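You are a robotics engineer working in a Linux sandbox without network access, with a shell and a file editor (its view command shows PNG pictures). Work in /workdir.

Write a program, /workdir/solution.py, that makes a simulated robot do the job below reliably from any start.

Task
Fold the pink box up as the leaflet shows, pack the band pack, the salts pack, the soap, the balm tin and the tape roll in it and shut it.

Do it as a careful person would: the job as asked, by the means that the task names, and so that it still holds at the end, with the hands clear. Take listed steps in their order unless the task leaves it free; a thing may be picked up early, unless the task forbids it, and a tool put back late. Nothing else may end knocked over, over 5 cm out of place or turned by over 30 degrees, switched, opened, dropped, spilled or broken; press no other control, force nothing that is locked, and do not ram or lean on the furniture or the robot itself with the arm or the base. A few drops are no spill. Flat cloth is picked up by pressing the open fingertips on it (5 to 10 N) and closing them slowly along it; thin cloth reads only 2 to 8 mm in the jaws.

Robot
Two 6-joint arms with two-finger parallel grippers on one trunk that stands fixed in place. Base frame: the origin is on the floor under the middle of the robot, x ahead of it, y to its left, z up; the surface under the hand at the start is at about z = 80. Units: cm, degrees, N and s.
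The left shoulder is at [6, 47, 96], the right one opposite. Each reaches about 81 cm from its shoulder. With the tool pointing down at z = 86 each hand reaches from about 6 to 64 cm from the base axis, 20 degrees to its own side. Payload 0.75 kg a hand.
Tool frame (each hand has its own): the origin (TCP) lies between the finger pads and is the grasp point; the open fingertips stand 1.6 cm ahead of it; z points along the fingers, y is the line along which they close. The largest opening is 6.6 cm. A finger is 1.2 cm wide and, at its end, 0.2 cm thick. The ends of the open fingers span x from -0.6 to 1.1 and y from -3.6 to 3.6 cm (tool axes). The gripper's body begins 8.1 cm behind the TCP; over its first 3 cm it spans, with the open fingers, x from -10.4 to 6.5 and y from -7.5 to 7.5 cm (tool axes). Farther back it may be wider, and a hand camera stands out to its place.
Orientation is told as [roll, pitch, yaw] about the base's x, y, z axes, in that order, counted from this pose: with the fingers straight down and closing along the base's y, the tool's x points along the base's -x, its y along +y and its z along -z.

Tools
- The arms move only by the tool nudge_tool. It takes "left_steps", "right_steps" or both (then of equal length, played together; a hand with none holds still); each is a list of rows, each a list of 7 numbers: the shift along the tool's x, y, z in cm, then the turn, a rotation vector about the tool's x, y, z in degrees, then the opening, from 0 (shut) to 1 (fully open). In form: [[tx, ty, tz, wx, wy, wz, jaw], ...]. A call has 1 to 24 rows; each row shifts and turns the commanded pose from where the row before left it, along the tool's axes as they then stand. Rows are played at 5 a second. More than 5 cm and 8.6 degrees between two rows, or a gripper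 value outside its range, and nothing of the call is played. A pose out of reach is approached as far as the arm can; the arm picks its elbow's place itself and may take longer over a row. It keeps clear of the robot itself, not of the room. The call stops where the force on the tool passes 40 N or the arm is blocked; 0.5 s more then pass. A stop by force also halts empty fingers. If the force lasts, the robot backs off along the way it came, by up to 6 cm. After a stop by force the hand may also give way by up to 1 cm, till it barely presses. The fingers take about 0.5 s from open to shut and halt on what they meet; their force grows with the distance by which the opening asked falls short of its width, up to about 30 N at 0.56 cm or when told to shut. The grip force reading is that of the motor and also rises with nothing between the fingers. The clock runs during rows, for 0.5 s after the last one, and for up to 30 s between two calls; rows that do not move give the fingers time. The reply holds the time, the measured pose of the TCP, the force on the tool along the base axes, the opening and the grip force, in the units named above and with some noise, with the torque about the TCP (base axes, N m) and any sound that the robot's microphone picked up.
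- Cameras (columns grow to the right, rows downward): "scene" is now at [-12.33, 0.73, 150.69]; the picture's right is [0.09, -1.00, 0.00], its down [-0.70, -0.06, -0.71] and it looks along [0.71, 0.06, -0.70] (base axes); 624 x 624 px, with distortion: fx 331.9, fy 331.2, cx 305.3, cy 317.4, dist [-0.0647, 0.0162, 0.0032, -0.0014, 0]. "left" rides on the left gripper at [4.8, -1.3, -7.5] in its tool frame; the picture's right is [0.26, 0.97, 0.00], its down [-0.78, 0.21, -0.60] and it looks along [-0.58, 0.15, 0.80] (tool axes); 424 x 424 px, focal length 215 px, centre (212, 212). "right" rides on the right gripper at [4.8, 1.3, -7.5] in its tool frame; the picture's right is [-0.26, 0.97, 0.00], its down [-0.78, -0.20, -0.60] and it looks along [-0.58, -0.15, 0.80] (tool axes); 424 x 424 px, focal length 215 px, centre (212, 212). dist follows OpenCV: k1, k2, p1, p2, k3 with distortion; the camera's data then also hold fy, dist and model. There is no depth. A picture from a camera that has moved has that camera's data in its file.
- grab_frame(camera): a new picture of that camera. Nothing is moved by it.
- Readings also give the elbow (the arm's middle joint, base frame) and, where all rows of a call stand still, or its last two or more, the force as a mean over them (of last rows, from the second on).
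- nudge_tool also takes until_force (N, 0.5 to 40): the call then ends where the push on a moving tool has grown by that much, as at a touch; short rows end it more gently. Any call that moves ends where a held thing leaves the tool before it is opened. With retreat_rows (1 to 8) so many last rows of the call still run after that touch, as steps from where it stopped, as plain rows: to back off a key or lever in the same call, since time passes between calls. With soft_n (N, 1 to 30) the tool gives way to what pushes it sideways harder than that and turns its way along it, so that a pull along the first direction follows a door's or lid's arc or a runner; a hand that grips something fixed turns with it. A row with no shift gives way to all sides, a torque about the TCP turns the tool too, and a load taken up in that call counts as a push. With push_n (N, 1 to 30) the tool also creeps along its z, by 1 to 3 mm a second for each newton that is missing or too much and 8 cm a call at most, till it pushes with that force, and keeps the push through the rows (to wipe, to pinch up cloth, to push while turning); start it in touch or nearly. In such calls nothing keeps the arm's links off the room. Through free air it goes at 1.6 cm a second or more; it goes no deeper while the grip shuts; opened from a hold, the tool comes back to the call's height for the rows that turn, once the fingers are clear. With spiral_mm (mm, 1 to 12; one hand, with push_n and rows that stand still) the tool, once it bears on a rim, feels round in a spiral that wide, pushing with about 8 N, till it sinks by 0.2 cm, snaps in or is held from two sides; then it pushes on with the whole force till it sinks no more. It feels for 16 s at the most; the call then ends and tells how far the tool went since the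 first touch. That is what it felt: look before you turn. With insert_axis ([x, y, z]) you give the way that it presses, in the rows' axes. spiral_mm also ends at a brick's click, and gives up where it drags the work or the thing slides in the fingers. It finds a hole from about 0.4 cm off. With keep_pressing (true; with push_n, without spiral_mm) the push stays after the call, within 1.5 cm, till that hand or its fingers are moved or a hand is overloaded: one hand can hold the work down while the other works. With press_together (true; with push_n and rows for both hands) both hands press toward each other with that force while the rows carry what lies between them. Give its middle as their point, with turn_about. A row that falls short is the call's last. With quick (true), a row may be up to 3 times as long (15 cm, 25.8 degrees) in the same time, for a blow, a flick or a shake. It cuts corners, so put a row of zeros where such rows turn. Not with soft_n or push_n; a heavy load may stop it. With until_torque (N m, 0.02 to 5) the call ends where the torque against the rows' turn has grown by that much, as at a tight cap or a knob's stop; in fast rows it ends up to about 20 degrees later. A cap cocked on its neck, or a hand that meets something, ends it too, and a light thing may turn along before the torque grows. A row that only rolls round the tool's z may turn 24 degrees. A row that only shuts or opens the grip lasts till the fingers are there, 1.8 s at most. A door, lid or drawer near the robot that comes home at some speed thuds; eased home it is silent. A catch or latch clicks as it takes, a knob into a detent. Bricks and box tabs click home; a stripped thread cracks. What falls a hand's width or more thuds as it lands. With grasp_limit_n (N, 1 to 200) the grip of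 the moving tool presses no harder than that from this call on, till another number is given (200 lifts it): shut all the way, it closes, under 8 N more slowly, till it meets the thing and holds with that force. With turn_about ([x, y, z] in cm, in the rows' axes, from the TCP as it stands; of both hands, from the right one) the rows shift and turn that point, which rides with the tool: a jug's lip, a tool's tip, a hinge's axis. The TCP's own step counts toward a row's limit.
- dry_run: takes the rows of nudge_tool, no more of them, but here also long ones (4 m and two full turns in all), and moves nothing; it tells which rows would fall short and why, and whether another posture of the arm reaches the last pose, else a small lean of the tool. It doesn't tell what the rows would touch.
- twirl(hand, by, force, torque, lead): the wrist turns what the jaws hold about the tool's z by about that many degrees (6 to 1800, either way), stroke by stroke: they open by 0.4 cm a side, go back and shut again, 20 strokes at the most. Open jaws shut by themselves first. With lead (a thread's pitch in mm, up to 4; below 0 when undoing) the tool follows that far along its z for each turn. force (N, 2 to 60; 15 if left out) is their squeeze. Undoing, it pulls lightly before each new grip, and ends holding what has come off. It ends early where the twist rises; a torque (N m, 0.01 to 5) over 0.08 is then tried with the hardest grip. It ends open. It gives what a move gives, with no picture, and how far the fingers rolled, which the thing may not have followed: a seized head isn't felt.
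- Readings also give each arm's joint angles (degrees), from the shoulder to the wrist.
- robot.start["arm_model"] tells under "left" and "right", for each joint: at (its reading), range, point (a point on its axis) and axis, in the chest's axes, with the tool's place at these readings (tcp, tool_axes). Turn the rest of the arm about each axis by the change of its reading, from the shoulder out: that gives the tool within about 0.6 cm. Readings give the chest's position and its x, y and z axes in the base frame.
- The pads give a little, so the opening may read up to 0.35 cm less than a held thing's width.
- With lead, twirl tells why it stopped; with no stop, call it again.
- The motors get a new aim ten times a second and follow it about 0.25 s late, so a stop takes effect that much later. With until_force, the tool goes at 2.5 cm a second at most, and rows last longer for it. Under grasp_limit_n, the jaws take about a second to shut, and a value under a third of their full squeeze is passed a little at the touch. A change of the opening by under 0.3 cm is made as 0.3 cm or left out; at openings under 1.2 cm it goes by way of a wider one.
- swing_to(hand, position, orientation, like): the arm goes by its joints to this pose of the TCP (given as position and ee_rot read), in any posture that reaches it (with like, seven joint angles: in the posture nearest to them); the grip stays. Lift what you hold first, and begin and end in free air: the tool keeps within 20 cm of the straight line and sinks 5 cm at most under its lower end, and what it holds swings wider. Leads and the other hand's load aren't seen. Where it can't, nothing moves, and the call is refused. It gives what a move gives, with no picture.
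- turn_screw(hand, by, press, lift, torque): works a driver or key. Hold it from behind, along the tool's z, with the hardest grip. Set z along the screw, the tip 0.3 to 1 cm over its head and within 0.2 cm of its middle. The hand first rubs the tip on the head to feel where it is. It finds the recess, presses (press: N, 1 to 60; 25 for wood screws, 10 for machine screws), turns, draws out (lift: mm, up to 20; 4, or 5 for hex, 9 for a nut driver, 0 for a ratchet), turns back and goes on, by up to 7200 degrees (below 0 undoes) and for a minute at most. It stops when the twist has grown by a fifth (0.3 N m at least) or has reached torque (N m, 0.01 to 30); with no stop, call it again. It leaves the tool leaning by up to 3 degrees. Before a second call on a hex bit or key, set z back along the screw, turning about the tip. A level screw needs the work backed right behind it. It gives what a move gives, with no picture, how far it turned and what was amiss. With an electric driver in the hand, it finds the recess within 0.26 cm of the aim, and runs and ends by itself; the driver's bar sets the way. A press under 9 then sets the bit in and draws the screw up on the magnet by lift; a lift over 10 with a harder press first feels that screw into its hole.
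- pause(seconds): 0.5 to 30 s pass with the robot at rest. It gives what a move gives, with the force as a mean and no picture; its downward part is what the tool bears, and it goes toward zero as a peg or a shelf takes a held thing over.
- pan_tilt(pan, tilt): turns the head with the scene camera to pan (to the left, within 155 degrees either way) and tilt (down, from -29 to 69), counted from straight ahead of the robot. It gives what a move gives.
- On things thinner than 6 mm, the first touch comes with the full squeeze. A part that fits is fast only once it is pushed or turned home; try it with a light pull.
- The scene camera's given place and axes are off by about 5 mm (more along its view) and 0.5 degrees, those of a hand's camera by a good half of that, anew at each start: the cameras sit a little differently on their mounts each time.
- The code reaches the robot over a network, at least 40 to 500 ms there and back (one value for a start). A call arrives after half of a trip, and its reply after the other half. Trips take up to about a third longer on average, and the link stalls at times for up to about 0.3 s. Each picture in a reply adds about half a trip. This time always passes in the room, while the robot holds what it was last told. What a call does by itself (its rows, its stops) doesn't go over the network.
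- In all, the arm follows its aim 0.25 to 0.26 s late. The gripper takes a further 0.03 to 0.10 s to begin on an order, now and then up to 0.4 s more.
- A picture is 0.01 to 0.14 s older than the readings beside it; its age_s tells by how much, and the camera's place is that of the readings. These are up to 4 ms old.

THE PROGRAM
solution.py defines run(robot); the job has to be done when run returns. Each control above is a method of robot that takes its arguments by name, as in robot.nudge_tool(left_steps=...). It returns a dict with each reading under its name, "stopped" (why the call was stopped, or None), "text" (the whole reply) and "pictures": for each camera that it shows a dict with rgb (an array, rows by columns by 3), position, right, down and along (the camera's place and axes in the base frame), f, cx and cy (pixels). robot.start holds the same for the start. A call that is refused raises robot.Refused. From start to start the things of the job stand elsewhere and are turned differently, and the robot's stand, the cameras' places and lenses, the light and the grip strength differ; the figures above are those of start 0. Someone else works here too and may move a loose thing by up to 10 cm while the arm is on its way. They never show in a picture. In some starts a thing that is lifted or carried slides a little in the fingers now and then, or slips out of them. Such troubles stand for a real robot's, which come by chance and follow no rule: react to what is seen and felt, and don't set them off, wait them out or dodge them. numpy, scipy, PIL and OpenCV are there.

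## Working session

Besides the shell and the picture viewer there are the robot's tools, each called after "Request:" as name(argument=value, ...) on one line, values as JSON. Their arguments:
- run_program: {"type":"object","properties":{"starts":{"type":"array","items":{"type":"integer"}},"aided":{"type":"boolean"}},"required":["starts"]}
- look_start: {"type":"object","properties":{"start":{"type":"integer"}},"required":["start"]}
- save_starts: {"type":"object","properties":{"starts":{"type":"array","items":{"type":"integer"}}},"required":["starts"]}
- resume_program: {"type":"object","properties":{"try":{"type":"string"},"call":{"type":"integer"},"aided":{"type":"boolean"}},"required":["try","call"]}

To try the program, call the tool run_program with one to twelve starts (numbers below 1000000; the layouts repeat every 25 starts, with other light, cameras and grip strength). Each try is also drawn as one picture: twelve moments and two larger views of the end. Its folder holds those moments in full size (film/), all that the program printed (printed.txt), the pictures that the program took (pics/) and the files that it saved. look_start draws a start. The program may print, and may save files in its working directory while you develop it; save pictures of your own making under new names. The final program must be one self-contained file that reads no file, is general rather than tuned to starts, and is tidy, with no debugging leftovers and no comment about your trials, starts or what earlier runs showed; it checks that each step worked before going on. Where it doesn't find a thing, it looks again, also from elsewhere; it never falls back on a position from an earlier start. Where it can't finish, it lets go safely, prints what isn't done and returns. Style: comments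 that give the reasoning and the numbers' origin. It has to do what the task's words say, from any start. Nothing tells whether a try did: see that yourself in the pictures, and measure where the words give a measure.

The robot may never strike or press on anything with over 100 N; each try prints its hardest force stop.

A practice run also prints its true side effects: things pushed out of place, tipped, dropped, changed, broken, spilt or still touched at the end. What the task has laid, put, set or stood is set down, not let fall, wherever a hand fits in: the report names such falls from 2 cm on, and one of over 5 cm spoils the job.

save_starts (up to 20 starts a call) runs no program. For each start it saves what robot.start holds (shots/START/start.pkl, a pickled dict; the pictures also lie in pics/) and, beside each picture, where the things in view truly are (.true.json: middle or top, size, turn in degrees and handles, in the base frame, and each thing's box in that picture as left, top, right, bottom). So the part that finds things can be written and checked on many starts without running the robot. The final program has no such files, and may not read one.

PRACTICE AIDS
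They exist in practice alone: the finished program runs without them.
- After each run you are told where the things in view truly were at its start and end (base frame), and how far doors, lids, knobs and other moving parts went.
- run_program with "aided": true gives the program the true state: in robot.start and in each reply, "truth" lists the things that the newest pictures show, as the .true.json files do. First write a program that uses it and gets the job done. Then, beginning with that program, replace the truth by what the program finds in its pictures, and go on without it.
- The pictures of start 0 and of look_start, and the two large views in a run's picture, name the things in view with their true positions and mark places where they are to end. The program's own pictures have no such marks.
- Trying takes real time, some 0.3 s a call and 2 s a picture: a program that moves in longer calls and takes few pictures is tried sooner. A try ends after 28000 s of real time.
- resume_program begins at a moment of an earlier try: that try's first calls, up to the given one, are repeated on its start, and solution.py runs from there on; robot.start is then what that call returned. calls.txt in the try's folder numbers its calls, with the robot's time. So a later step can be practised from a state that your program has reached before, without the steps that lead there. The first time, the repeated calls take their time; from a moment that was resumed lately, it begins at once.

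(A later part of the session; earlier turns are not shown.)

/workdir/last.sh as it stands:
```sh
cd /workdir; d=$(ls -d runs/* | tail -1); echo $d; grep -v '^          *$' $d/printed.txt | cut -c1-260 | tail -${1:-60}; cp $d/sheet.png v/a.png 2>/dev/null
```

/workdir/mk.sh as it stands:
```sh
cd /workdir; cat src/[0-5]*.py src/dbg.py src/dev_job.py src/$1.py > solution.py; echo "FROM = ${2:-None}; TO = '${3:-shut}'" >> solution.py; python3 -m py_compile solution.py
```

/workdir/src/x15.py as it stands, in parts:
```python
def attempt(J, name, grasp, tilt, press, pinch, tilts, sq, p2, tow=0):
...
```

```bash
cd /workdir && cat src/40_moves.py src/50_job.py
```

```text
# ---------------------------------------------------------------- ways to fold a crease

LID_GRASP = -3.0     # both hands work the lid at this x, which the right one can still reach


def sin(degrees):
    return math.sin(math.radians(degrees))


def cos(degrees):
    return math.cos(math.radians(degrees))


def heading(degrees):
    return vec(cos(degrees), sin(degrees))


def bearing(v):
    return math.degrees(math.atan2(v[1], v[0]))


def ramp(a, b, rows):
    """From one pose to another in so many rows."""
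    return [a.toward(b, (i + 1) / rows) for i in range(rows)]


class Section:
    """Hand poses in an upright plane: u runs from the origin along out, v up from the bench.

    The fingers close in that plane. side (+1 or -1) says on which side of it the hand's
    camera is, and lean tips the hand out of it, about the line between the fingertips.
    """

    def __init__(self, origin, out, side=1, lean=0.0):
        self.origin, self.out = vec(*origin[:2], TABLE), unit(out * vec(1, 1, 0))
        self.axis = np.cross(self.out, Z)
        x = side * self.axis
        self.R = turn(self.out, lean) @ np.array([x, np.cross(-Z, x), -Z]).T

    def pose(self, u, v, tilt, gap, press=0.0, squeeze=0.0):
        """The inner fingertip is at (u, v); a positive tilt lifts the outer one."""
        T = turn(self.axis, tilt)
        tip = self.origin + u * self.out + v * Z + gap / 2 * (T @ self.out)
        return Pose(tip, T @ self.R, gap, press, squeeze)

    def pinning(self, inset, tilt, gap, press, squeeze=0.0):
        """The inner fingertip bears on the card at inset from the crease."""
        return self.pose(-inset, tip_height(tilt), tilt, gap, press, squeeze)


def tip_height(tilt):
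    """Of a fingertip's inner corner on the card: tips are 0.2 cm thick, and touch 0.1 cm early."""
    return CARD + 0.1 + 0.2 * sin(max(tilt, 0))


def stroke_path(length, inset, start, end, tilt):
    """Fold angle, tilt and opening of the hand, step by step, from start to end.

    The inner fingertip holds the card down and the outer finger has the panel's edge.
    While the panel is within 45 degrees of the closing line, the pad's friction (about
    0.85) locks the edge on the finger, and only tilting the hand carries it up. After
    that the edge slides, and closing the jaws does the rest. Past 55 degrees of tilt
    the gripper's body would near the bench, so a flat panel takes several strokes.
    """
    def edge(angle):
        return vec(inset, CARD / 2 - tip_height(tilt)) + length * heading(angle)

    depth = edge(start) @ heading(tilt + 90)        # of the edge, up the finger
    steps, sliding = [], False
    for angle in np.append(np.arange(start, end - 3, 7.0), end):
        e = edge(angle)
        if not sliding:
            tilt = bearing(e) - math.degrees(math.asin(depth / np.linalg.norm(e)))
            sliding = angle - tilt > 45
            if tilt > 55:
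                break
        if sliding:
            # The edge stays a centimetre up the finger: a push low on the panel would shove the box.
            tilt = max(tilt, min(bearing(e) - 14, angle - 46, 45.0))
        if angle - tilt <= 90:
            gap = e @ heading(tilt) + CARD / 2 * sin(angle - tilt)
        elif e @ heading(tilt) > 0.1:
            # The fingertip has taken over from the finger's face and pushes on the panel.
            gap = (e @ heading(angle - 90) + CARD / 2) / sin(angle - tilt)
        else:
            break                                   # the edge has met the inner finger
        steps.append((angle, tilt, gap, sliding))
    return steps


def spring_back(angle):
    """Where a crease comes to rest after being bent so far; it keeps more if held."""
    return max(0.0, 0.55 * (angle - 13))


def front_profile(wall, inner, reach):
    """Points of the front wall's outer face in its section: (u, v) of the wall's top, of
    the inner wall's top, and of the inner wall at reach from its top.

    wall and inner are the directions of the two walls; the strip between them halves the turn.
    """
    top = vec(0, CARD / 2) + WALL * heading(wall)
    strip = (wall + inner) / 2
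    knee = top + (TOP_Y - INNER_Y) * heading(strip)
    return [point + CARD / 2 * heading(normal - 90) for point, normal in (
        (top, wall), (knee, strip), (knee + reach * heading(inner), inner))]


class LidPoses:
    """Hand poses at the lid, given the angles of the back wall, the lid and the tuck flap."""

    def __init__(self, box):
        self.section = Section(box.at(LID_GRASP, BACK_Y), box.R @ Y, -1)

    @staticmethod
    def corner(back, lid):
        """The crease between the lid and its flap."""
        return vec(0, CARD / 2) + WALL * heading(back) + (FLAP_Y - LID_Y) * heading(back + lid)

    def holding(self, back, lid, flap, gap=0.0, up=2.0):
        """The jaws have the flap by its faces, with their tips so far from its crease."""
        tilt = back + lid + flap - 90
        inner = self.corner(back, lid) + up * heading(tilt + 90) - gap / 2 * heading(tilt)
        return self.section.pose(*inner, tilt, gap)

    def pushing(self, back, lid, tilt, gap=OPEN, inset=3.35, off=0.0, press=0.0):
        """The outer fingertip is on the lid's outer face, at inset from the flap's crease."""
        outer = (self.corner(back, lid) - inset * heading(back + lid)
                 + (CARD / 2 + off) * heading(back + lid - 90))
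        return self.section.pose(*(outer - gap * heading(tilt)), tilt, gap, press)

    def tucking(self, lid, flap):
        """The inner fingertip is on the flap as well, 1.6 cm from its edge, and bends it in."""
        chord = (-3.35 * heading(90 + lid) + CARD / 2 * heading(lid)
                 - 2.4 * heading(90 + lid + flap) - CARD / 2 * heading(lid + flap))
        return self.pushing(90, lid, bearing(chord), np.linalg.norm(chord))


# ---------------------------------------------------------------- the job

PRESS = 12.0        # N on the fingertip that holds the card down; its friction must bear PINCH
PINCH = 9.0         # N between the fingers while they carry a panel by its edge
CLEAR = TABLE + 9   # fingertips this high pass over every wall but the upright lid
GENTLE = 8.0        # N on the goods: their cartons are light
CARRY = 6.5         # cm that a carried thing is lifted: the walls are 5 cm high
PARKED = Pose([30, -35, 105], DOWN, OPEN)


class Job:
    def __init__(self, robot):
        self.robot = robot
        self.left, self.right = Arm(robot, "left"), Arm(robot, "right")
        self.box = None

    # ------------------------------------------------------------ folding

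    def across(self, name, side=1, lean=0.0, beyond=0.0):
        """The section through the middle of a crease, or of a line so far beyond it."""
        panel = PANELS[name]
        R, t = self.box.frames()[panel.parent]
        middle = panel.pivot + beyond * panel.out
        if name.startswith("wing"):
            middle[1] = 22.2        # the wing's edge is straight only from 18.3 to 26.1
        return Section(R @ middle + t, R @ panel.out, side, lean)

    def grasp_for(self, name, tilts):
        """Side and lean with which the arm gets through the tilts at its ease."""
        def merit(grasp):
            section = self.across(name, *grasp)
            ease = self.left.ease([section.pinning(1.5, t, 6.0, 0) for t in tilts])
            return min(ease, 8) - abs(grasp[1]) / 5 + ease / 100
        return max(((side, lean) for side in (1, -1) for lean in (0, 14, -14, 24, -24)), key=merit)

    def stroke(self, section, length, start, end, inset, hold, tilt):
        """One pinch of a panel between its edge and the card inside its crease.

        Returns by how many degrees a flat panel wants another tilt at the next try.
        """
        arm = self.left
        flat = start < 9
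        # A flat panel's edge is held by the last millimetre or two of the fingertip, and
        # a hard pinch would squeeze it out.
        rows, pinch, press = (1, 12.0, self.press) if flat else (1, PINCH + 2, PRESS + 2)
        inset = min(inset, OPEN - 0.55 - length * cos(start) - CARD / 2 * sin(start))
        steps = stroke_path(length, inset, start, end, tilt)
        # The outer finger comes down well outside the panel, and then moves in.
        wide = min(1.2, max(0.0, inset - 0.6)) if start > 35 else 1.2
        arm.move(section.pose(wide - inset, 6.5, tilt, OPEN), section.pose(wide - inset, 1.6, tilt, OPEN),
                 section.pose(-inset, 1.1, tilt, OPEN))
        if start < 20:
            arm.settle(0.12, 2)
        arm.move(*ramp(arm.goal, section.pinning(inset, tilt, OPEN, press), 3))
        spare, amiss = 0.0, 0.0
        if not steps[0][3]:
            # The jaws close till the outer finger has the edge, and tell where it lies.
            before = arm.pose()
            stopped = not arm.move(arm.goal.but(squeeze=OPEN), rest=4, grasp_limit_n=pinch)
            now = arm.pose()
            slid = (now.tip - before.tip) @ section.out + (before.gap - now.gap) / 2
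            spare = now.gap - steps[0][2]
            if start < 4 and spare < -1.0:
                amiss = -0.5        # the outer fingertip went over the card
            if stopped or start < 4 and slid > 0.8:
                amiss = 0.4         # it stuck on the bench, and the inner one slid
            self.trace("pinch tilt %.1f slid %.2f spare %.2f amiss %.1f" % (tilt, slid, spare, amiss))
            section.origin += section.out * ((now.tip - section.origin) @ section.out - now.gap / 2 + inset)
            arm.goal = section.pinning(inset, tilt, now.gap, press, OPEN)
        if not amiss:
            # While the edge is locked on the finger the jaws keep their force; once it
            # slides, they have to close in step with the arm.
            path = [section.pinning(inset, t, gap + (0 if sliding else spare),
                                    min(press, PRESS + 2) if angle > 45 else press,
                                    0.1 if sliding else 0.7 if angle - t > 28 else OPEN)
                    for angle, t, gap, sliding in steps]
            slow = [pose for i, (a, b) in enumerate(zip(path, path[1:]))
                    for pose in ramp(a, b, 2 if i == 0 else rows if i < 5 else 1)]
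            done = arm.move(*ramp(arm.goal, path[0], 2), *slow, speed=6.5, grasp_limit_n=pinch)
            if done and hold:
                arm.wait(hold)
            if flat and not done:
                self.press -= 2
            self.trace("stroke %.0f>%.0f press %d pinch %.1f" % (start, steps[-1][0], press, pinch))
            # The panel is eased back to rest while the blank is still held, or it would jump.
            back = [section.pinning(inset, t, min(OPEN, gap + 0.4), 4) for angle, t, gap, _ in steps
                    if angle > spring_back(steps[-1][0]) - 7]
            if done:
                arm.move(*back[::-1], speed=8)
        # Jaws that open while tilted would drive the lower finger into the bench: lift first.
        lifted = arm.goal.but(0.8 * Z, gap=arm.width, press=0.0, squeeze=0.0)
        arm.move(*ramp(arm.goal.but(gap=arm.width, squeeze=0.0), lifted, 2),
                 lifted.but(1.5 * Z, gap=min(OPEN, arm.width + 1.5)), section.pose(-inset, 7.5, 0, OPEN))
        return amiss

    def fold(self, name, least, end, hold=3.0):
        """Fold a panel till it stays at least so far up, bending it to end for that.

        The card keeps about 0.55 of a fold, and 0.6 of one that is held for some seconds.
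        """
        arm = self.left
        crease, hinges, beyond, lead, inset = name, [name], 0.0, 0.0, None
        length = PANELS[name].length
        if name == "inner":         # the two creases of the wall's top act as one between them
            crease, hinges, beyond, length, inset = "top", ["top", "inner"], 0.33, 5.1, 4.0
        elif name == "front":       # the bent top of the wall serves as its edge
            length, lead, inset = 5.1, 0.0, 2.0
        grasp = self.grasp_for(crease, range(-3, 58, 10))
        if name == "flap":          # from close by, too few edges show to aim by
            arm.travel(self.across(crease, *grasp, beyond).pose(-8, 15, 0, OPEN), CLEAR)
        else:
            arm.travel(self.across(crease, *grasp, beyond).pose(-2, 7.5, 0, OPEN), CLEAR)
        # On a flat panel the outer fingertip has to hover below the card's face: of the
        # 2.6 degrees that the card's thickness makes across the jaws, it takes four fifths.
        dip, self.press, near_misses = -2.0, 18.0, 0
        for _ in range(16):
            self.look(arm, hinges)
            angle = max(0.0, sum(self.box.angle[h] for h in hinges))
            # More strokes add next to nothing once two have gone the whole way.
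            if angle >= least or angle >= least - 4 and near_misses >= 1:
                return
            near_misses += angle >= least - 6
            dip += self.stroke(self.across(crease, *grasp, beyond), length, angle + lead, end + lead,
                               inset or length + 0.2, hold if angle > 22 else 0,
                               min(1.0, dip + angle / 4))
            if name == "flap":
                arm.move(self.across(crease, *grasp, beyond).pose(-8, 15, 0, OPEN))
        raise Trouble("the %s panel would not fold" % name)

    def fold_ear(self, name, least):
        """One fingertip pins the floor in the corner and the other swings the ear round it."""
        arm = self.left
        sx, sy = (1 if name[-1] == "+" else -1), (1 if name.startswith("back") else -1)

        def path():
            along, inward = self.box.R @ vec(0, -sy, 0), self.box.R @ vec(-sx, 0, 0)
            # The pinning finger also backs the side wall: were that to lean in, the ear
            # would dig into the floor. The finger widens by 2.3 cm toward the camera,
            # which faces the robot, so at the far wall it stands closer and leans.
            side = 1 if np.cross(-along, Z) @ (self.box.R @ X) < 0 else -1
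            a, b, lean = (3.4, 1.2, 7.0 * sy) if sx > 0 else (3.4, 1.7, 0.0)
            swing = ((55, 6.5), (32, 6.5), (10, 6.5), (-10, 6.1), (-28, 5.3), (-44, 4.2),
                     (-56, 3.0), (-62, 1.7), (-64, 0.4))
            if self.box.angle[name] > 62:
                # To go farther, the ear has to pass the pin, and ends at the finger's back.
                a, b, lean = 3.6, 5.8, 0.0
                swing = ((16, 6.5), (24, 5.1), (38, 3.9), (56, 3.1), (74, 2.8), (84, 2.7))
            pin = self.box.at(sx * HALF_X, sy * EAR_Y) + a * along + b * inward
            return [Section(pin, -cos(t) * along - sin(t) * inward, side, lean).pinning(0, 3, gap, 9)
                    for t, gap in swing]

        for attempt in range(5):
            arm.travel(path()[0].but(7 * Z, press=0), TABLE + 7)
            self.look(arm, [name, "side" + name[-1]])
            if self.box.angle[name] >= least:
                return
            poses = path()
            arm.move(poses[0].but(6 * Z, press=0), poses[0].but(0.8 * Z, press=0))
            done = arm.move(*ramp(arm.goal, poses[0], 2), *poses[1:], speed=6, rest=10, grasp_limit_n=9)
            self.trace("ear")
            if done:
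                arm.move(*[p.but(press=4) for p in poses[-2:-5:-1]])
            arm.move(arm.goal.but(0.6 * Z, press=0), arm.goal.but(7 * Z, press=0))
            arm.grip(OPEN)
        raise Trouble("the %s would not fold" % name)

    def roll_front(self):
        """Raise the front wall and roll its inner wall over the ears.

        The wall springs back, so the right hand holds it up, with the inner wall half
        over, till the left hand has come from pinning the floor and squeezes it home.
        """
        left, right = self.left, self.right

        def vee(wall, gap, up, off, press=0.0):
            """The lower fingertip is on the wall's outer face, so far up it."""
            lower = vec(0, CARD / 2) + up * heading(wall) + (CARD / 2 + off) * heading(wall - 90)
            return self.at_front(-8.5, side).pose(*(lower - gap * heading(tilt)), tilt, gap, press)

        def cage(inner, slack=0.0):
            *_, touch = front_profile(90, inner, 3.8)
            return self.at_front(8.5).pose(touch[0] - slack, touch[1], 0, CARD / 2 - touch[0] + 2 * slack)

        side = -1
        for tilt in (-42, -46, -50, -54):       # a flatter hand reaches farther
            if right.ease([vee(45, OPEN, 3.8, 0), vee(90, 2, 3.8, 0)]) > 4:
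                break
        pin = Pose(self.box.at(4, 4, CARD), self.box.R @ DOWN, 3.0, PRESS + 3)
        left.travel(pin.but(8 * Z, press=0), CLEAR)
        self.look(left, ["front"])
        pin.tip = self.box.at(4, 4, CARD)
        left.move(pin.but(0.8 * Z, press=0))
        left.move(*ramp(left.goal, pin, 3))
        wall = self.box.angle["front"]
        right.travel(vee(wall, OPEN, 9.5, 2.6), TABLE + 8)
        self.look(right, [], first=True)
        gap = 2.8
        right.move(vee(wall, gap, 6.5, 0.7))
        right.settle(0.2, 3)
        right.move(vee(wall, gap, 3.7, 0.5), speed=4)
        self.trace("vee tilt %d" % tilt, right)
        right.move(*[vee(a, gap, 3.7, -0.3 * (a > 85)) for a in np.linspace(wall, 90, 6)], speed=4, rest=2)
        self.trace("wall up", right)
        for up in (3.0, 2.3):
            right.move(vee(90, gap, up, -0.3, 3), speed=2, rest=2)
        self.trace("half over", right)
        self.save("half")

        left.move(*ramp(left.goal, pin.but(0.8 * Z, press=0), 2), pin.but(8.5 * Z, press=0))
        wide = cage(215, 1.1)
        left.move(wide.but(6 * Z))
        left.settle(0.15)
        left.move(wide, speed=6, grasp_limit_n=12)
        self.trace("straddled")
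        left.move(*[cage(a) for a in (225, 240)], speed=2)
        self.trace("240")
        right.move(vee(90, 4.0, 2.3, 0.5))
        right.move(right.goal.but(-8 * right.goal.R[:, 2]))
        left.move(*[cage(a) for a in (255, 270)], speed=2)
        self.trace("270")
        left.move(left.goal.but(squeeze=OPEN), rest=5, grasp_limit_n=200)
        self.trace("squeezed")
        left.move(left.goal.but(gap=3, squeeze=0))
        left.move(left.goal.but(7 * Z))
        left.grip(OPEN)
        right.travel(PARKED, 100)
        self.look(left, ["front", "top", "inner"])

    def at_front(self, x, side=1):
        return Section(self.box.at(x, FRONT_Y), self.box.R @ -Y, side)

    def click_tabs(self):
        """Squeeze the foot of the double wall at each tab; home, it is 0.85 cm thick in the jaws."""
        arm, home = self.left, True
        for x in (6, -6):
            foot = self.at_front(x).pose(-0.8, 1.0, 0, 1.0)
            arm.travel(foot.but(7 * Z, gap=OPEN), TABLE + 7)
            self.look(arm, [])
            foot = self.at_front(x).pose(-0.8, 1.0, 0, 1.0)
            wide = foot.but(self.box.R @ Y * 0.6, gap=5.0)
            arm.move(wide.but(6 * Z), wide, speed=8)
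            arm.move(foot.but(squeeze=1.0), speed=2, rest=5, grasp_limit_n=200)
            self.trace("tab")
            home &= 0.5 < arm.width < 1.05
            arm.move(foot.but(gap=4.0), rest=2)
            arm.move(arm.goal.but(7 * Z))
        arm.grip(OPEN)
        self.look(arm, ["front", "top", "inner"])
        return home

    def drag(self, x, y, yaw):
        """Slide the blank, with both fingertips pressed on its floor."""
        arm = self.left
        arm.travel(Pose(self.box.at(0, 0, 7), self.box.R @ DOWN, OPEN), TABLE + 7)
        self.look(arm, [])
        start = Pose(self.box.at(0, 0, CARD), self.box.R @ DOWN, OPEN, 8)
        arm.move(start.but(0.8 * Z, press=0))
        arm.move(*ramp(arm.goal, start, 2), start.but(tip=vec(x, y, TABLE + CARD), R=turn(Z, yaw) @ DOWN), speed=5)
        self.trace("dragged")
        arm.move(arm.goal.but(7 * Z, press=0))
        self.box = Box(x, y, yaw)



    def place(self, x, y, yaw):
        """Move the box by its near side wall."""
        arm = self.left
        goal = Box(x, y, yaw)

        def holding(box, side):
            return Section(box.at(-HALF_X, 0), box.R @ -X, side).pose(0, 2.8, 0, 0)

        side = max((1, -1), key=lambda s: arm.ease([holding(b, s) for b in (self.box, goal)]))
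        arm.travel(holding(self.box, side).but(5 * Z, gap=OPEN), CLEAR)
        self.look(arm, ["side-"])
        start, end = holding(self.box, side), holding(goal, side)
        lean = self.box.R @ -X * 3.8 * cos(self.box.angle["side-"])
        arm.move(start.but(lean + 3.5 * Z, gap=5), start.but(lean, gap=5))
        arm.move(start, speed=4, rest=4, grasp_limit_n=14)
        # Lifted a little, the box rubs on the bench with its own weight only.
        arm.move(start.but(0.6 * Z), end.but(0.6 * Z), end, speed=6)
        arm.settle(0.2, 2)
        lean = goal.R @ -X * 3.8 * cos(self.box.angle["side-"])
        arm.move(end.but(lean, gap=5), speed=4)
        arm.move(end.but(lean + 5 * Z, gap=5), end.but(5 * Z, gap=OPEN))
        self.box.p, self.box.R = goal.p, goal.R
        self.look(arm, ["side-"])

    def straighten(self, name):
        """Push a side wall upright, with the floor pinned: its crease's friction keeps it there."""
        arm = self.left
        side = self.grasp_for(name, [3])[0]
        arm.travel(self.across(name, side).pose(-2.8, 8, 0, OPEN), CLEAR)
        self.look(arm, [name])
        section = self.across(name, side)
        arm.move(section.pose(-2.8, 1.1, 4, OPEN))
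        arm.move(*ramp(arm.goal, section.pinning(2.8, 4, OPEN, 9), 2), section.pinning(2.8, 4, 2.6, 9), speed=3,
                 rest=5, grasp_limit_n=6)
        self.trace("straight")
        arm.move(section.pinning(2.8, 4, 5.0, 4), section.pose(-2.8, 1.1, 4, OPEN), section.pose(-2.8, 8, 0, OPEN))
        self.look(arm, [name])
```

```bash
cd /workdir && cat src/55_pack.py src/57_lid.py src/dbg.py src/dev_job.py src/x14.py src/x15.py
```

```text
    # ------------------------------------------------------------ packing

    def view(self, arm=None):
        name = arm.name if arm else "scene"
        return View(self.robot.grab_frame(camera=name)["pictures"][name], arm)

    def search(self, good):
        """Look for a thing with the head, and then with each hand from above the bench."""
        self.left.travel(Pose(self.box.at(-2, 10, 16), self.box.R @ DOWN, OPEN), CLEAR)
        if good.find(self.view()):
            return
        for arm, y in ((self.left, 6), (self.right, -14), (self.right, -28)):
            for x in (32, 44):
                arm.travel(Pose([x, y, TABLE + 16], DOWN, OPEN), TABLE + 16)
                seen = good.find(self.view(arm))
                if seen or x == 44 and arm is self.right:
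                    self.right.travel(PARKED, TABLE + 16)
                if seen:
                    return
            self.left.travel(Pose(self.box.at(-2, 10, 16), self.box.R @ DOWN, OPEN), CLEAR)
        raise Trouble("the %s is nowhere to be seen" % good.name)

    def way_to_hold(self, arm, good, steepest, also=None):
        """Side and least lean with which the arm gets at a thing, and also at a place for it."""
        home = arm.chain.shoulder - good.p
        side = math.degrees(math.atan2(home[1], home[0]))
        if not good.round:
            side += wrap(good.yaw - side, 180)
        for lean in range(0, steepest + 1, 5):
            for s in (side, side + 180)[:2 if lean == 0 else 1]:
                poses = [good.held(good.p, s, lean)] + ([good.held(*also, lean)] if also else [])
                if all(arm.ease([pose.but(8 * Z), pose]) > 2 for pose in poses):
                    return s, lean
        return None

    def pick(self, arm, good, side, lean):
        """Take a thing up, unless it is not where it was last seen."""
        pose = good.held(good.p, side, lean, OPEN)
        arm.travel(pose.but(-6.5 * pose.R[:, 2]), CLEAR)
        before, yaw = good.p, good.yaw
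        if not good.find(self.view(arm), within=14):
            good.p = None
            return False
        turned = 0.0 if good.round else wrap(good.yaw - yaw, 180)
        self.trace("found %s %s %.0f m%.2f side %.0f lean %d" % (good.name, good.p, good.yaw, good.misfit, side, lean), arm)
        if np.linalg.norm((good.p - before)[:2]) > 3 or abs(turned) > 15:
            return False
        pose = good.held(good.p, side + turned, lean, min(OPEN, good.size[1] + 1.6))
        arm.move(pose.but(-2.6 * pose.R[:, 2]))
        arm.settle(0.15, 2)
        if arm.move(pose, speed=6):
            arm.move(pose.but(gap=0), rest=3, grasp_limit_n=GENTLE)
            self.trace("gripped", arm)
            if abs(arm.width - good.size[1] + 0.1) < 0.55:
                return True
        arm.grip(pose.gap)
        arm.move(arm.goal.but(7 * Z))
        return False

    def put(self, arm, good, p, side, lean):
        """Set down what the hand holds. It is pushed a millimetre home, so that it cannot drop."""
        pose = good.held(p, side, lean)
        arm.move(pose.but(CARRY * Z), carrying=True)
        arm.move(pose.but(1.2 * Z), speed=8, carrying=True)
        arm.settle(0.2, 1)
        arm.move(pose.but(-0.1 * Z), speed=4, rest=2)
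        self.trace("down", arm)
        arm.move(arm.goal.but(gap=good.size[1] + 0.8), rest=2)
        arm.move(arm.goal.but(-3.5 * pose.R[:, 2]), arm.goal.but(-8.5 * pose.R[:, 2]))
        arm.grip(OPEN)
        good.p, good.yaw = p, side

    def pack(self, good):
        left, right = self.left, self.right
        for _ in range(8):
            if good.p is None:
                self.search(good)
            slot = self.box.at(*good.slot, CARD), self.box.yaw + 180
            way = self.way_to_hold(left, good, 30, slot)
            if way:
                if self.pick(left, good, *way):
                    lean = way[1]
                    left.travel(good.held(*slot, lean).but((CARRY + 2) * Z), TABLE + CARRY + 1, 18, True)
                    self.look(left, [])
                    self.put(left, good, self.box.at(*good.slot, CARD), self.box.yaw + 180, lean)
                    ok = good.find(self.view(left), within=4)
                    self.trace("packed %s %s" % (ok, (good.p - self.box.p) @ self.box.R))
                    self.snap("left")
                    if ok:
                        return
            else:
                # The right hand brings it to the free bench between the tray and the box.
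                spot = self.handover, -110.0
                way = self.way_to_hold(right, good, 35, spot)
                if not way:
                    raise Trouble("the %s is out of reach" % good.name)
                left.travel(Pose(self.box.at(-2, 6, 16), self.box.R @ DOWN, OPEN), CLEAR)
                if self.pick(right, good, *way):
                    right.travel(good.held(*spot, way[1]).but(CARRY * Z), TABLE + CARRY, 18, True)
                    self.put(right, good, *spot, way[1])
                right.travel(PARKED, TABLE + 14)
        raise Trouble("the %s could not be packed" % good.name)

    def pack_all(self):
        self.goods = make_goods()
        self.left.travel(Pose(self.box.at(-2, 10, 16), self.box.R @ DOWN, OPEN), CLEAR)
        view = self.view()
        for good in self.goods:
            if not good.find(view):
                self.search(good)
            self.trace("seen %s %s %.0f" % (good.name, good.p, good.yaw))
        places = np.array([good.p for good in self.goods])
        self.handover = vec(max(36, places[:, 0].min() + 2), max(2, places[:, 1].max() + 11), TABLE)
        for good in self.goods:
            self.pack(good)

    # ------------------------------------------------------------ shutting

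    def chock(self, y, z):
        """The right hand's open fingertips, as a stop before the front wall."""
        for lean in (40, 44, 48, 52):
            # The gripper's body sinks as the hand leans.
            pose = Pose(self.box.at(LID_GRASP, FRONT_Y, 2.8 + 0.12 * (lean - 40)),
                        self.box.R @ turn(Z, 90) @ turn(Y, -lean) @ DOWN, OPEN)
            if self.right.ease([pose]) > 2:
                break
        return pose.but(self.box.R @ vec(0, y, z))

    def look_at_lid(self, hinges):
        high = LidPoses.corner(self.box.angle["back"], self.box.angle["lid"])[1] + 13
        self.left.travel(LidPoses(self.box).section.pose(12, max(15, high), 0, OPEN), CLEAR)
        self.look(self.left, hinges)
        return [self.box.angle[name] for name in ("back", "lid", "flap")]

    def raise_back(self):
        """Swing the lid up by its flap, along the arc that bends the back wall's crease.

        A fresh crease is stiff till it yields, and soft from then on. The one that yields
        first takes the whole bend, and pushing the lid over works only if that is this one.
        """
        arm, at, flap = self.left, LidPoses(self.box), self.box.angle["flap"]
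        back, lid = self.box.angle["back"], self.box.angle["lid"]
        arm.travel(at.holding(back, lid, flap, 4.0, 6.5), CLEAR)
        arm.move(at.holding(back, lid, flap, 4.0), speed=6)
        arm.move(at.holding(back, lid, flap), rest=3, grasp_limit_n=12)
        self.trace("flap held")
        arc = [(6, 6), (12, 10)] + [(b, 10) for b in range(20, 71, 10)]
        if arm.move(*[at.holding(b, l, flap) for b, l in arc if b > back], speed=5):
            arm.wait(8)
            self.trace("back up")
            arm.move(*[at.holding(b, l, flap) for b, l in ((58, 6), (48, 3), (40, 0))], speed=8)
        arm.grip(4.0)
        arm.move(arm.goal.but(-5 * arm.goal.R[:, 2]))

    def push_over(self):
        """Push the back wall up and the lid down, tuck the flap in and press the lid home."""
        arm, at = self.left, LidPoses(self.box)
        back, lid = self.box.angle["back"], self.box.angle["lid"]

        def behind(b, l, **place):
            return at.pushing(b, l, max(-70, b + l - 160), **place)

        arm.travel(behind(back, lid, inset=-5, off=2.5), TABLE + 20)
        arm.move(behind(back, lid, off=1.2), speed=8)
        # The back wall goes first: its crease is the softer, and the push has more leverage on it.
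        way = [(b, l) for b, l in ((40, 13), (55, 17), (70, 22), (80, 32)) if b + l > back + lid]
        done = arm.move(*[behind(b, l) for b, l in way + [(86, 42)]], speed=7)
        self.trace("over")
        self.right.move(self.chock(-4, 1.2))
        self.right.travel(PARKED, TABLE + 6)
        done = done and arm.move(*[at.tucking(l, f) for l, f in (
            (48, 45), (55, 65), (60, 90), (66, 108), (72, 108), (77, 106))], speed=3)
        self.trace("tucked")
        if done:
            arm.move(at.pushing(90, 82, 8, 4.5), at.pushing(90, 88, -8, 6), at.pushing(90, 90, -10, 6), speed=2)
            self.trace("down")
            # Held for a while, the creases lose some of the spring that the flap has to bear.
            arm.move(at.pushing(90, 90, -10, 6, press=4), rest=3)
            arm.wait(10)
            self.trace("pressed")
        arm.move(arm.goal.but(1.5 * Z, press=0), arm.goal.but(5 * Z, press=0, gap=OPEN), speed=3)
        arm.move(arm.goal.but(14 * Z))

    def shut(self):
        left, right = self.left, self.right
        self.look_at_lid(["flap"])
        right.travel(self.chock(-5, 6.2), TABLE + 9)
        self.look(right, [])
        right.move(self.chock(-1.8, 0))
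        right.settle(0.2, 2)
        right.move(self.chock(-0.3, 0), speed=3)
        self.look_at_lid([])
        self.save("chocked")
        self.raise_back()
        self.box.angle.update(back=26, lid=9)
        self.look_at_lid(["back", "lid", "flap"])
        self.save("raised")
        self.push_over()
        self.box.angle.update(back=89, lid=92, flap=88)
        self.look(left, ["back", "lid", "flap"])
import pickle, time
np.set_printoptions(precision=2, suppress=True, linewidth=220)
def draw(view, box, k=1.5, text=''):
    im = cv2.resize(view.rgb[..., ::-1].copy(), None, fx=k, fy=k, interpolation=cv2.INTER_CUBIC)
    if box is not None:
        e = Edges(view, box)
        if len(e.uv):
            v, known = e.response(np.array([-1., 0, 1]))
            for uv, c, val, kn in zip(e.uv, e.crease, v.max(1), known[:, 1]):
                col = (128, 128, 128) if not kn else (0, 0, 255) if val < .3 else (255, 100, 0) if c else (0, 200, 0)
                cv2.circle(im, tuple(int(round(x * 8)) for x in (uv + .5) * k - .5), 12, col, -1, cv2.LINE_AA, 3)
    for i, t in enumerate(text.split('\n')):
        cv2.putText(im, t, (3, 14 + 15 * i), 0, .45, (0, 0, 0), 3); cv2.putText(im, t, (3, 14 + 15 * i), 0, .45, (0, 255, 255), 1)
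    return im
TRUE = {'left side': 'side-', 'right side': 'side+', 'left front ear': 'front ear-', 'right front ear': 'front ear+', 'left back ear': 'back ear-', 'right back ear': 'back ear+',
        'front wall': 'front', 'wall top': 'top', 'inner wall': 'inner', 'back wall': 'back', 'lid': 'lid', 'lid flap': 'flap', 'left lid wing': 'wing-', 'right lid wing': 'wing+'}
def true_angles(reply):
    return {TRUE[d['name'][9:]]: d['now'] for d in reply.get('truth', []) if d['name'][9:] in TRUE and d['name'].startswith('pink box')}
def true_box(reply):
    for d in reply.get('truth', []):
        if d['name'] == 'pink box': return d['centre'], d['yaw'], d['tilt']
def brief(a, least=1.5): return ' '.join('%s=%.0f' % (k.replace(' ear', 'E'), v) for k, v in a.items() if abs(v) >= least)
class Counted:
    def __init__(s, robot, n=0): s._r = robot; s.n = n; s.start = robot.start; s.Refused = robot.Refused; s.last = robot.start
    def __getattr__(s, k):
        f = getattr(s._r, k)
        def g(**kw):
            r = f(**kw); s.n += 1; s.last = r
            if r.get('stopped'): print('   STOP', s.n, r['stopped'][:110])
            for l in r['text'].split('\n'):
                if re.search('click|thud|sound|heard|crack|microphone', l) and not l.startswith('truth'): print('   SOUND', s.n, l[:150])
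            if 'out of reach' in r['text']: print('   REACH', s.n)
            return r
        return g
def packpic(p): return dict(p, rgb=cv2.imencode('.png', p['rgb'])[1])
KEEP = ('command', 'q_command', 'learnt', 'twist', 'offset', 'mount', 'q')
class Dev(Job):
    def __init__(s, robot):
        super().__init__(Counted(robot)); s.ims = []; s.log = []; s.verbose = False
        for a in (s.left, s.right):
            def mv(*p, _a=a, _m=a.move, **k):
                r = _m(*p, **k)
                if s.verbose: s.trace('mv%d P%.0f lead%s' % (s.robot.n, _a.goal.press, np.degrees(_a.q_command - _a.q).round(1)), _a)
                return r
            a.move = mv
    def save(s, label):
        st = dict(n=s.robot.n, extra={k: getattr(s, k) for k in ('home',) if hasattr(s, k)}, box=(s.box.p, s.box.R, s.box.angle), arms=[({k: getattr(a, k) for k in KEEP}, vars(a.goal), a.reply['text'] and {k: v for k, v in a.reply.items() if k != 'pictures'}) for a in (s.left, s.right)])
        pickle.dump(st, open('state_%s.pkl' % label, 'wb')); print('== saved', label, 'call', s.robot.n, 't', s.left.reply['time_s'])
    def load(s, run, label):
        st = pickle.load(open('/workdir/runs/%s/state_%s.pkl' % (run, label), 'rb'))
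        vars(s).update(st.get('extra', {})); s.robot.n = st['n']; s.box = Box(0, 0, 0); s.box.p, s.box.R, s.box.angle = st['box']
        for a, (d, g, reply) in zip((s.left, s.right), st['arms']):
            a.take(reply); vars(a).update(d); a.goal = Pose(**g)
    def begin(s):
        st = s.robot.start
        for a in (s.left, s.right): a.mount = find_mount(View(st['pictures'][a.name], a))
        v = View(st['pictures']['scene']); b, _ = find_blank(v)
        v.spread = np.r_[np.radians([.1] * 3), [.1] * 3]
        s.box = fit([v], b, slide=2, spin=4, reach=(5, 3, 2, 2))
        s.look(s.left, [], first=True, pic=st['pictures']['left'])
        s.right.travel(Pose([30, -35, 105], DOWN, OPEN), 100)
    def look(s, arm, hinges, first=False, pic=None):
        tr = {}; tb = None; before = dict(s.box.angle); guess = s.box.p.copy(), s.box.R.copy()
        scene = s.robot.start['pictures'].get('scene')
        if pic is None:
            r2 = s.robot.grab_frame(camera='scene'); scene = r2['pictures']['scene']
            r = s.robot.grab_frame(camera=arm.name); pic = r['pictures'][arm.name]
            tr = dict(true_angles(r2), **true_angles(r)); tb = true_box(r) or true_box(r2); s.box.angle.update(tr)
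            guess = s.box.p.copy(), s.box.R.copy()
            if tb: s.box.p, s.box.R = vec(*tb[0][:2], TABLE), turn(Z, tb[1])
        v = View(pic, arm); v.spread = np.r_[np.radians([4 if first else 1.5] * 3), [.3] * 3]
        s.log.append(dict(n=s.robot.n, pic=packpic(pic), scene=packpic(scene), known=tr, first=first, reply={k: x for k, x in arm.reply.items() if k != 'pictures'}, arm=arm.name, cal=(arm.twist, arm.offset, arm.mount), p=guess[0], R=guess[1], before=before, true=dict(s.box.angle), tb=tb, hinges=hinges))
        s.box = fit([v], s.box, None, slide=1.5 if first and not tb else .2, spin=3 if first and not tb else .6, reach=(30, 20, 12, 7, 4, 2.5, 2.5))
        if s.box.quality > .5:
            arm.twist = rot(v.correction()[0]) @ arm.twist; arm.offset = v.pivot - arm.read_p; arm.goal = arm.pose().but(gap=arm.goal.gap)
        print('look', s.robot.n, 'q%.2f' % s.box.quality, s.box.count, 'tw', np.degrees(rotvec(arm.twist)).round(1), 'box', s.box.p[:2].round(1), '%.1f' % s.box.yaw, tb and (tb[0][:2], tb[1]), ' '.join('%s=%.0f' % (h, s.box.angle[h]) for h in hinges))
        s.ims.append(draw(v, s.box, 1.0, str(s.robot.n)))
    def snap(s, cam='scene'):
        r = s.robot.grab_frame(camera=cam); pic = r['pictures'][cam]; im = pic['rgb'][..., ::-1].copy()
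        if cam == 'scene':
            u = np.clip(View(pic).project(s.box.at(0, 4, 3)).astype(int), 106, 624 - 106)
            im = cv2.resize(im[u[1] - 106:u[1] + 106, u[0] - 106:u[0] + 106], None, fx=2, fy=2, interpolation=cv2.INTER_CUBIC)
        s.ims.append(im); print('snap', true_box(r), brief(true_angles(r)))
    def trace(s, text, arm=None):
        arm = arm or s.left; r = arm.reply; p, g = arm.pose(), arm.goal
        print('  ', text, 'err', (s.box.R.T @ (p.tip - g.tip)).round(1), 'w%.1f/%.1f' % (arm.width, g.gap), 'gf', r[arm.name + '_finger_force'], 'F', np.round(r[arm.name + '_force']).astype(int), (true_box(r) or [[0]])[0][:2], brief({k: v for k, v in true_angles(r).items() if abs(v - s.box.angle[k]) > 2}, 0))
    def end(s, n=4):
        ims = s.ims[-12:]
        while len(ims) % n: ims.append(ims[0] * 0)
        if ims: cv2.imwrite('sheet.png', np.vstack([np.hstack(ims[i:i + n]) for i in range(0, len(ims), n)]))
        pickle.dump(s.log, open('log.pkl', 'wb'))
        print(' ' * 2500)
def run(robot):
    J = Dev(robot)
    try: script(J)
    except Exception:
        import traceback; print(traceback.format_exc()[-900:])
    finally: J.end()
STEPS = ['side-', 'sides', 'ears', 'inner', 'front', 'placed', 'roll', 'tabs', 'far', 'near', 'station', 'packed', 'shut']
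def script(J):
    if FROM: J.load(*FROM)
    else:
        J.begin(); J.home = J.box.p[:2].copy()
    cx, cy0 = J.home
    near, cy, low = np.clip(cx, 39.5, 44.5), max(cy0 + 1.5, 22), max(22, cy0 - 9.5)
    def at(x, y):
        if abs(J.box.p[0] - x) > 1.2 or abs(J.box.p[1] - y) > 1.5 or abs(J.box.yaw) > 4: J.place(x, y, 0)
    for step in STEPS[STEPS.index(FROM[1]) + 1 if FROM else 0:STEPS.index(TO) + 1]:
        if step == 'side-':
            if J.left.ease([J.across('side-', *J.grasp_for('side-', range(-3, 58, 10))).pinning(1.5, t, 6, 0) for t in range(-3, 58, 10)]) < 0:
                J.drag(near, cy, J.box.yaw)
            J.fold('side-', 88, 150, 10)
        if step == 'sides': at(39.5, cy); J.fold('side+', 88, 150, 10)
        if step == 'ears':
            for e in ('front ear+', 'back ear+'): J.fold_ear(e, 62)
            at(near, cy)
            for e in ('front ear-', 'back ear-'): J.fold_ear(e, 62)
        if step == 'inner': at(39.5, cy); J.fold('inner', 70, 160)
        if step == 'front': J.fold('front', 38, 88)
        if step == 'placed': J.straighten('side+'); J.place(39.5, low, 0)
        if step == 'roll': J.roll_front()
        if step == 'tabs':
            if J.box.angle['front'] < 80 or not J.click_tabs(): raise Trouble('roll')
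        if step == 'far':
            at(39.5, low); J.fold_ear('back ear+', 86); J.fold('wing+', 93, 172, 8); J.fold('flap', 60, 130, 3)
        if step == 'near':
            at(near, low); J.fold_ear('back ear-', 86); J.fold('wing-', 93, 172, 8)
        if step == 'station': at(40, low)
        if step == 'packed': J.pack_all()
        if step == 'shut': J.shut()
        J.snap(); J.save(step)
def attempt(J, name, grasp, tilt, press, pinch, tilts, sq, p2, tow=0):
    arm = J.left
    length = PANELS[name].length
    tb = true_box(J.robot.last)
    if tb: J.box.p, J.box.R = vec(*tb[0][:2], TABLE), turn(Z, tb[1])
    s = J.across(name, *grasp); o0 = s.origin.copy()
    inset = min(1.5, OPEN - 0.55 - length); out = []
    def rep(text):
        now = arm.pose(); sg = np.sign(now.R[:, 1] @ s.out)
        rt = math.degrees(math.asin(now.R[2, 1] * sg)); tb = true_box(arm.reply)
        sh = (vec(*tb[0][:2], TABLE) - J.box.p) @ s.out if tb else 0
        i, o = (now.tip + k * sg * now.gap / 2 * now.R[:, 1] - o0 for k in (-1, 1))
        th = true_angles(arm.reply).get(name, np.nan)
        out.append('rt %.1f th %.1f w %.2f u %.2f box %.1f F%s' % (rt, th, now.gap, i @ s.out - sh, sh, np.round(arm.reply['left_force']).astype(int)))
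    arm.move(s.pose(1.2 - inset, 4, tilt, OPEN), s.pose(1.2 - inset, 1.6, tilt, OPEN), s.pose(-inset, 1.1, tilt, OPEN)); arm.settle(0.12, 2)
    arm.move(*ramp(arm.goal, s.pinning(inset, tilt, OPEN, press), 3))
    arm.move(arm.goal.but(squeeze=min(OPEN, sq + .6)), rest=4, grasp_limit_n=pinch); rep('pinch')
    now = arm.pose()
    s.origin += s.out * ((now.tip - s.origin) @ s.out - now.gap / 2 + inset)
    arm.goal = s.pinning(inset, tilt, now.gap, press, sq)
    arm.move(*[s.pinning(inset - tow * min(1, (t + 2) / 8), t, now.gap, press, sq) for t in tilts], speed=6.5, grasp_limit_n=p2); rep('t')
    for _ in range(3): arm.wait(1); out.append('%.1f' % true_angles(arm.reply)[name])
    print(tilt, press, pinch, p2, tow, ' | '.join(out))
    arm.move(s.pinning(inset, 0, now.gap + .4, 6))
    arm.move(s.pose(-inset, 1.1, 0, OPEN), s.pose(-inset, 2, 0, OPEN))
def script(J):
    J.load(*FROM)
    name = 'side+'
    grasp = J.grasp_for(name, range(-3, 58, 10)); print(name, grasp)
    T = [0, 3, 6, 9]
    for v in [(-2, 18, 12, T, 1, 12), (-2, 18, 12, T, 1, 8), (-2, 18, 12, T, 1, 6), (-2, 20, 12, T, 1, 16), (-2, 18, 12, T, 1, 12, .5), (-3, 18, 12, T, 1, 12), (-3, 18, 12, T, 1, 8), (-3, 18, 12, T, 1, 6), (-3, 20, 12, T, 1, 16),(-3, 18, 12, T, 1, 12, .5), (-3.8, 18, 12, T, 1, 12)]:
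        attempt(J, name, grasp, *v)
```

```bash
cd /workdir && python3 - <<'E'
import re
s=open('src/x15.py').read()
i=s.index("    T = [0, 3")
s=s[:i]+'''    T = [0, 3, 6, 9, 12, 15, 18]
    for v in [(-2, 18, 12, T, 1, 8), (-2, 18, 12, T, 1, 6), (-2, 18, 12, T, 1, 8, .5), (-2.7, 18, 12, T, 1, 12), (-2.7, 18, 12, T, 1, 8), (-2.7, 18, 12, T, 1, 6), (-3.2, 18, 12, T, 1, 12), (-3.2, 18, 12, T, 1, 8)]:
        attempt(J, name, grasp, *v)
'''
open('src/x15.py','w').write(s)
E
sh mk.sh x15 "('058_start10','flat')"; ls runs/058_start10
```

```text
calls.txt
film
film.png
log.pkl
pics
printed.txt
sheet.png
solution.py
state_flat.pkl
```

Request:
resume_program(try="058_start10", call=56, aided=true)

```text
start 10: the program ran to its end; ended at 263 s after 87 calls; force stops 0; side effects: none; picture: runs/062_start10/film.png
truly, at the start (base frame, cm): pink box middle [48.8, 10.9, 80.1], turned -8.0 degrees; band pack middle [47.1, -16.3, 81.5], turned -87.0 degrees; pink box inside top [48.8, 11.0, 80.3], turned -8.0 degrees; salts pack middle [39.7, -16.1, 81.6], turned -94.0 degrees; soap middle [32.4, -16.1, 81.3], turned -88.0 degrees; balm tin middle [43.6, -26.1, 81.3], turned -90.0 degrees; tape roll middle [35.1, -26.1, 81.6], turned -90.0 degrees; pink box left front ear middle [33.7, 2.2, 80.1], turned to -0.0 degrees (shut 90.0, open 0.0); pink box left side middle [35.3, 12.9, 80.1], turned to 0.0 degrees (shut 90.0, open 0.0); pink box left back ear middle [36.9, 23.3, 80.1], turned to 0.0 degrees (shut 90.0, open 0.0); dark goods tray middle [39.6, -20.9, 80.5], turned -90.0 degrees; pink box front wall middle [47.2, 0.3, 80.1], turned to -0.0 degrees (shut 90.0, open 0.0); pink box wall top middle [46.8, -2.4, 80.1], turned to -0.0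 degrees (shut 90.0, open 0.0); pink box inner wall middle [46.4, -5.1, 80.1], turned to -0.0 degrees (shut 90.0, open 0.0); pink box back wall middle [50.3, 21.4, 80.1], turned to -0.0 degrees (shut 90.0, open 0.0); add key middle [58.1, -20.5, 85.9], slid to -0.0 (shut 0.0, open 0.2)
truly, at the end (base frame, cm): pink box middle [36.5, 20.3, 80.1], turned -1.0 degrees; band pack middle [47.1, -16.3, 81.5], turned -87.0 degrees; pink box inside top [36.5, 20.5, 80.3], turned -1.0 degrees; salts pack middle [39.7, -16.1, 81.6], turned -94.0 degrees; soap middle [32.4, -16.1, 81.3], turned -88.0 degrees; balm tin middle [43.6, -26.1, 81.3], turned -90.0 degrees; tape roll middle [35.1, -26.1, 81.6], turned -90.0 degrees; pink box right side middle [49.9, 20.1, 81.1], turned to 22.9 degrees (shut 90.0, open 0.0); pink box right front ear middle [49.8, 9.4, 81.1], turned to -0.0 degrees (shut 90.0, open 0.0); pink box right back ear middle [50.0, 30.7, 81.1], turned to 0.1 degrees (shut 90.0, open 0.0); middle bench drawer middle [50.0, 15.0, 66.8], slid to 0.0 (shut 0.0, open 36.0); pink box front wall middle [36.4, 9.7, 80.2], turned to 0.1 degrees (shut 90.0, open 0.0); pink box back wall middle [36.6, 30.9, 80.2], turned to 0.0 degrees (shut 90.0, open 0.0); pink box wall top middle [36.3, 6.9, 80.2], turned to -0.0 degrees (shut 90.0, open 0.0); pink box inner wall middle [36.3, 4.2, 80.2], turned to -0.0 degrees (shut 90.0, open 0.0); pink box right lid wing middle [49.4, 41.2, 80.2], turned to 0.0 degrees (shut 90.0, open 0.0)
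truly, parts that move: pink box left front ear turns from 90 (shut) to 0 (open) degrees: -0 at the start, -0 to -0 on the way, -0 at the end; pink box left side turns from 90 (shut) to 0 (open) degrees: 0 at the start, 0 to 0 on the way, 0 at the end; pink box left back ear turns from 90 (shut) to 0 (open) degrees: 0 at the start, 0 to 0 on the way, 0 at the end; pink box front wall turns from 90 (shut) to 0 (open) degrees: -0 at the start, -0 to 0.2 on the way, 0.1 at the end; pink box wall top turns from 90 (shut) to 0 (open) degrees: -0 at the start, -0 to -0 on the way, -0 at the end; pink box inner wall turns from 90 (shut) to 0 (open) degrees: -0 at the start, -0 to -0 on the way, -0 at the end; pink box back wall turns from 90 (shut) to 0 (open) degrees: -0 at the start, -0 to -0 on the way, 0 at the end; add key slides from 0 (shut) to 2 (open) mm: -0 at the start, -0 to -0 on the way, -0 at the end
```

```bash
cd /workdir && sh last.sh 20
```

```text
runs/062_start10
side+ (-1, 0)
-2 18 12 8 0 rt -2.4 th 0.0 w 6.14 u -1.26 box 0.1 F[-4  3 28] | rt 16.2 th 2.4 w 5.15 u -1.04 box -0.4 F[10 -5 18] | 2.4 | 2.4 | 2.4
-2 18 12 6 0 rt -2.5 th 2.4 w 6.11 u -1.29 box 0.1 F[ 4 -2 33] | rt 17.0 th 26.2 w 5.84 u -1.15 box -0.2 F[16 -8 14] | 26.2 | 26.2 | 26.1
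-2 18 12 8 0.5 rt -2.5 th 10.6 w 5.97 u -1.21 box 0.2 F[ 9 -5 29] | rt 17.0 th 35.3 w 5.74 u -1.18 box 0.2 F[13 -8 15] | 35.3 | 35.3 | 35.3
-2.7 18 12 12 0 rt -2.8 th 16.0 w 5.45 u -0.94 box 0.3 F[ 2  3 26] | rt 17.0 th 39.1 w 4.92 u -0.54 box -0.2 F[14 -7 15] | 36.2 | 36.2 | 36.2
-2.7 18 12 8 0 rt -2.9 th 17.7 w 5.21 u -0.66 box 0.2 F[ 8 -1 24] | rt 16.9 th 40.8 w 4.85 u -0.55 box -0.1 F[15 -8 15] | 40.9 | 40.9 | 40.9
-2.7 18 12 6 0 rt -2.9 th 20.6 w 5.21 u -0.84 box 0.3 F[11 -5 28] | rt 17.1 th 42.6 w 4.52 u -0.28 box -0.3 F[14 -6 14] | 42.6 | 42.6 | 42.6
-3.2 18 12 12 0 rt -2.9 th 21.5 w 5.15 u -0.58 box 0.2 F[ 1  3 24] | rt 16.6 th 42.5 w 4.32 u -0.11 box -0.2 F[14 -8 14] | 42.6 | 42.6 | 42.6
-3.2 18 12 8 0 rt -2.9 th 21.1 w 5.18 u -0.61 box 0.2 F[ 1  2 26] | rt 17.1 th 44.4 w 4.72 u -0.54 box 0.1 F[12 -6 15] | 44.0 | 44.1 | 44.1
```

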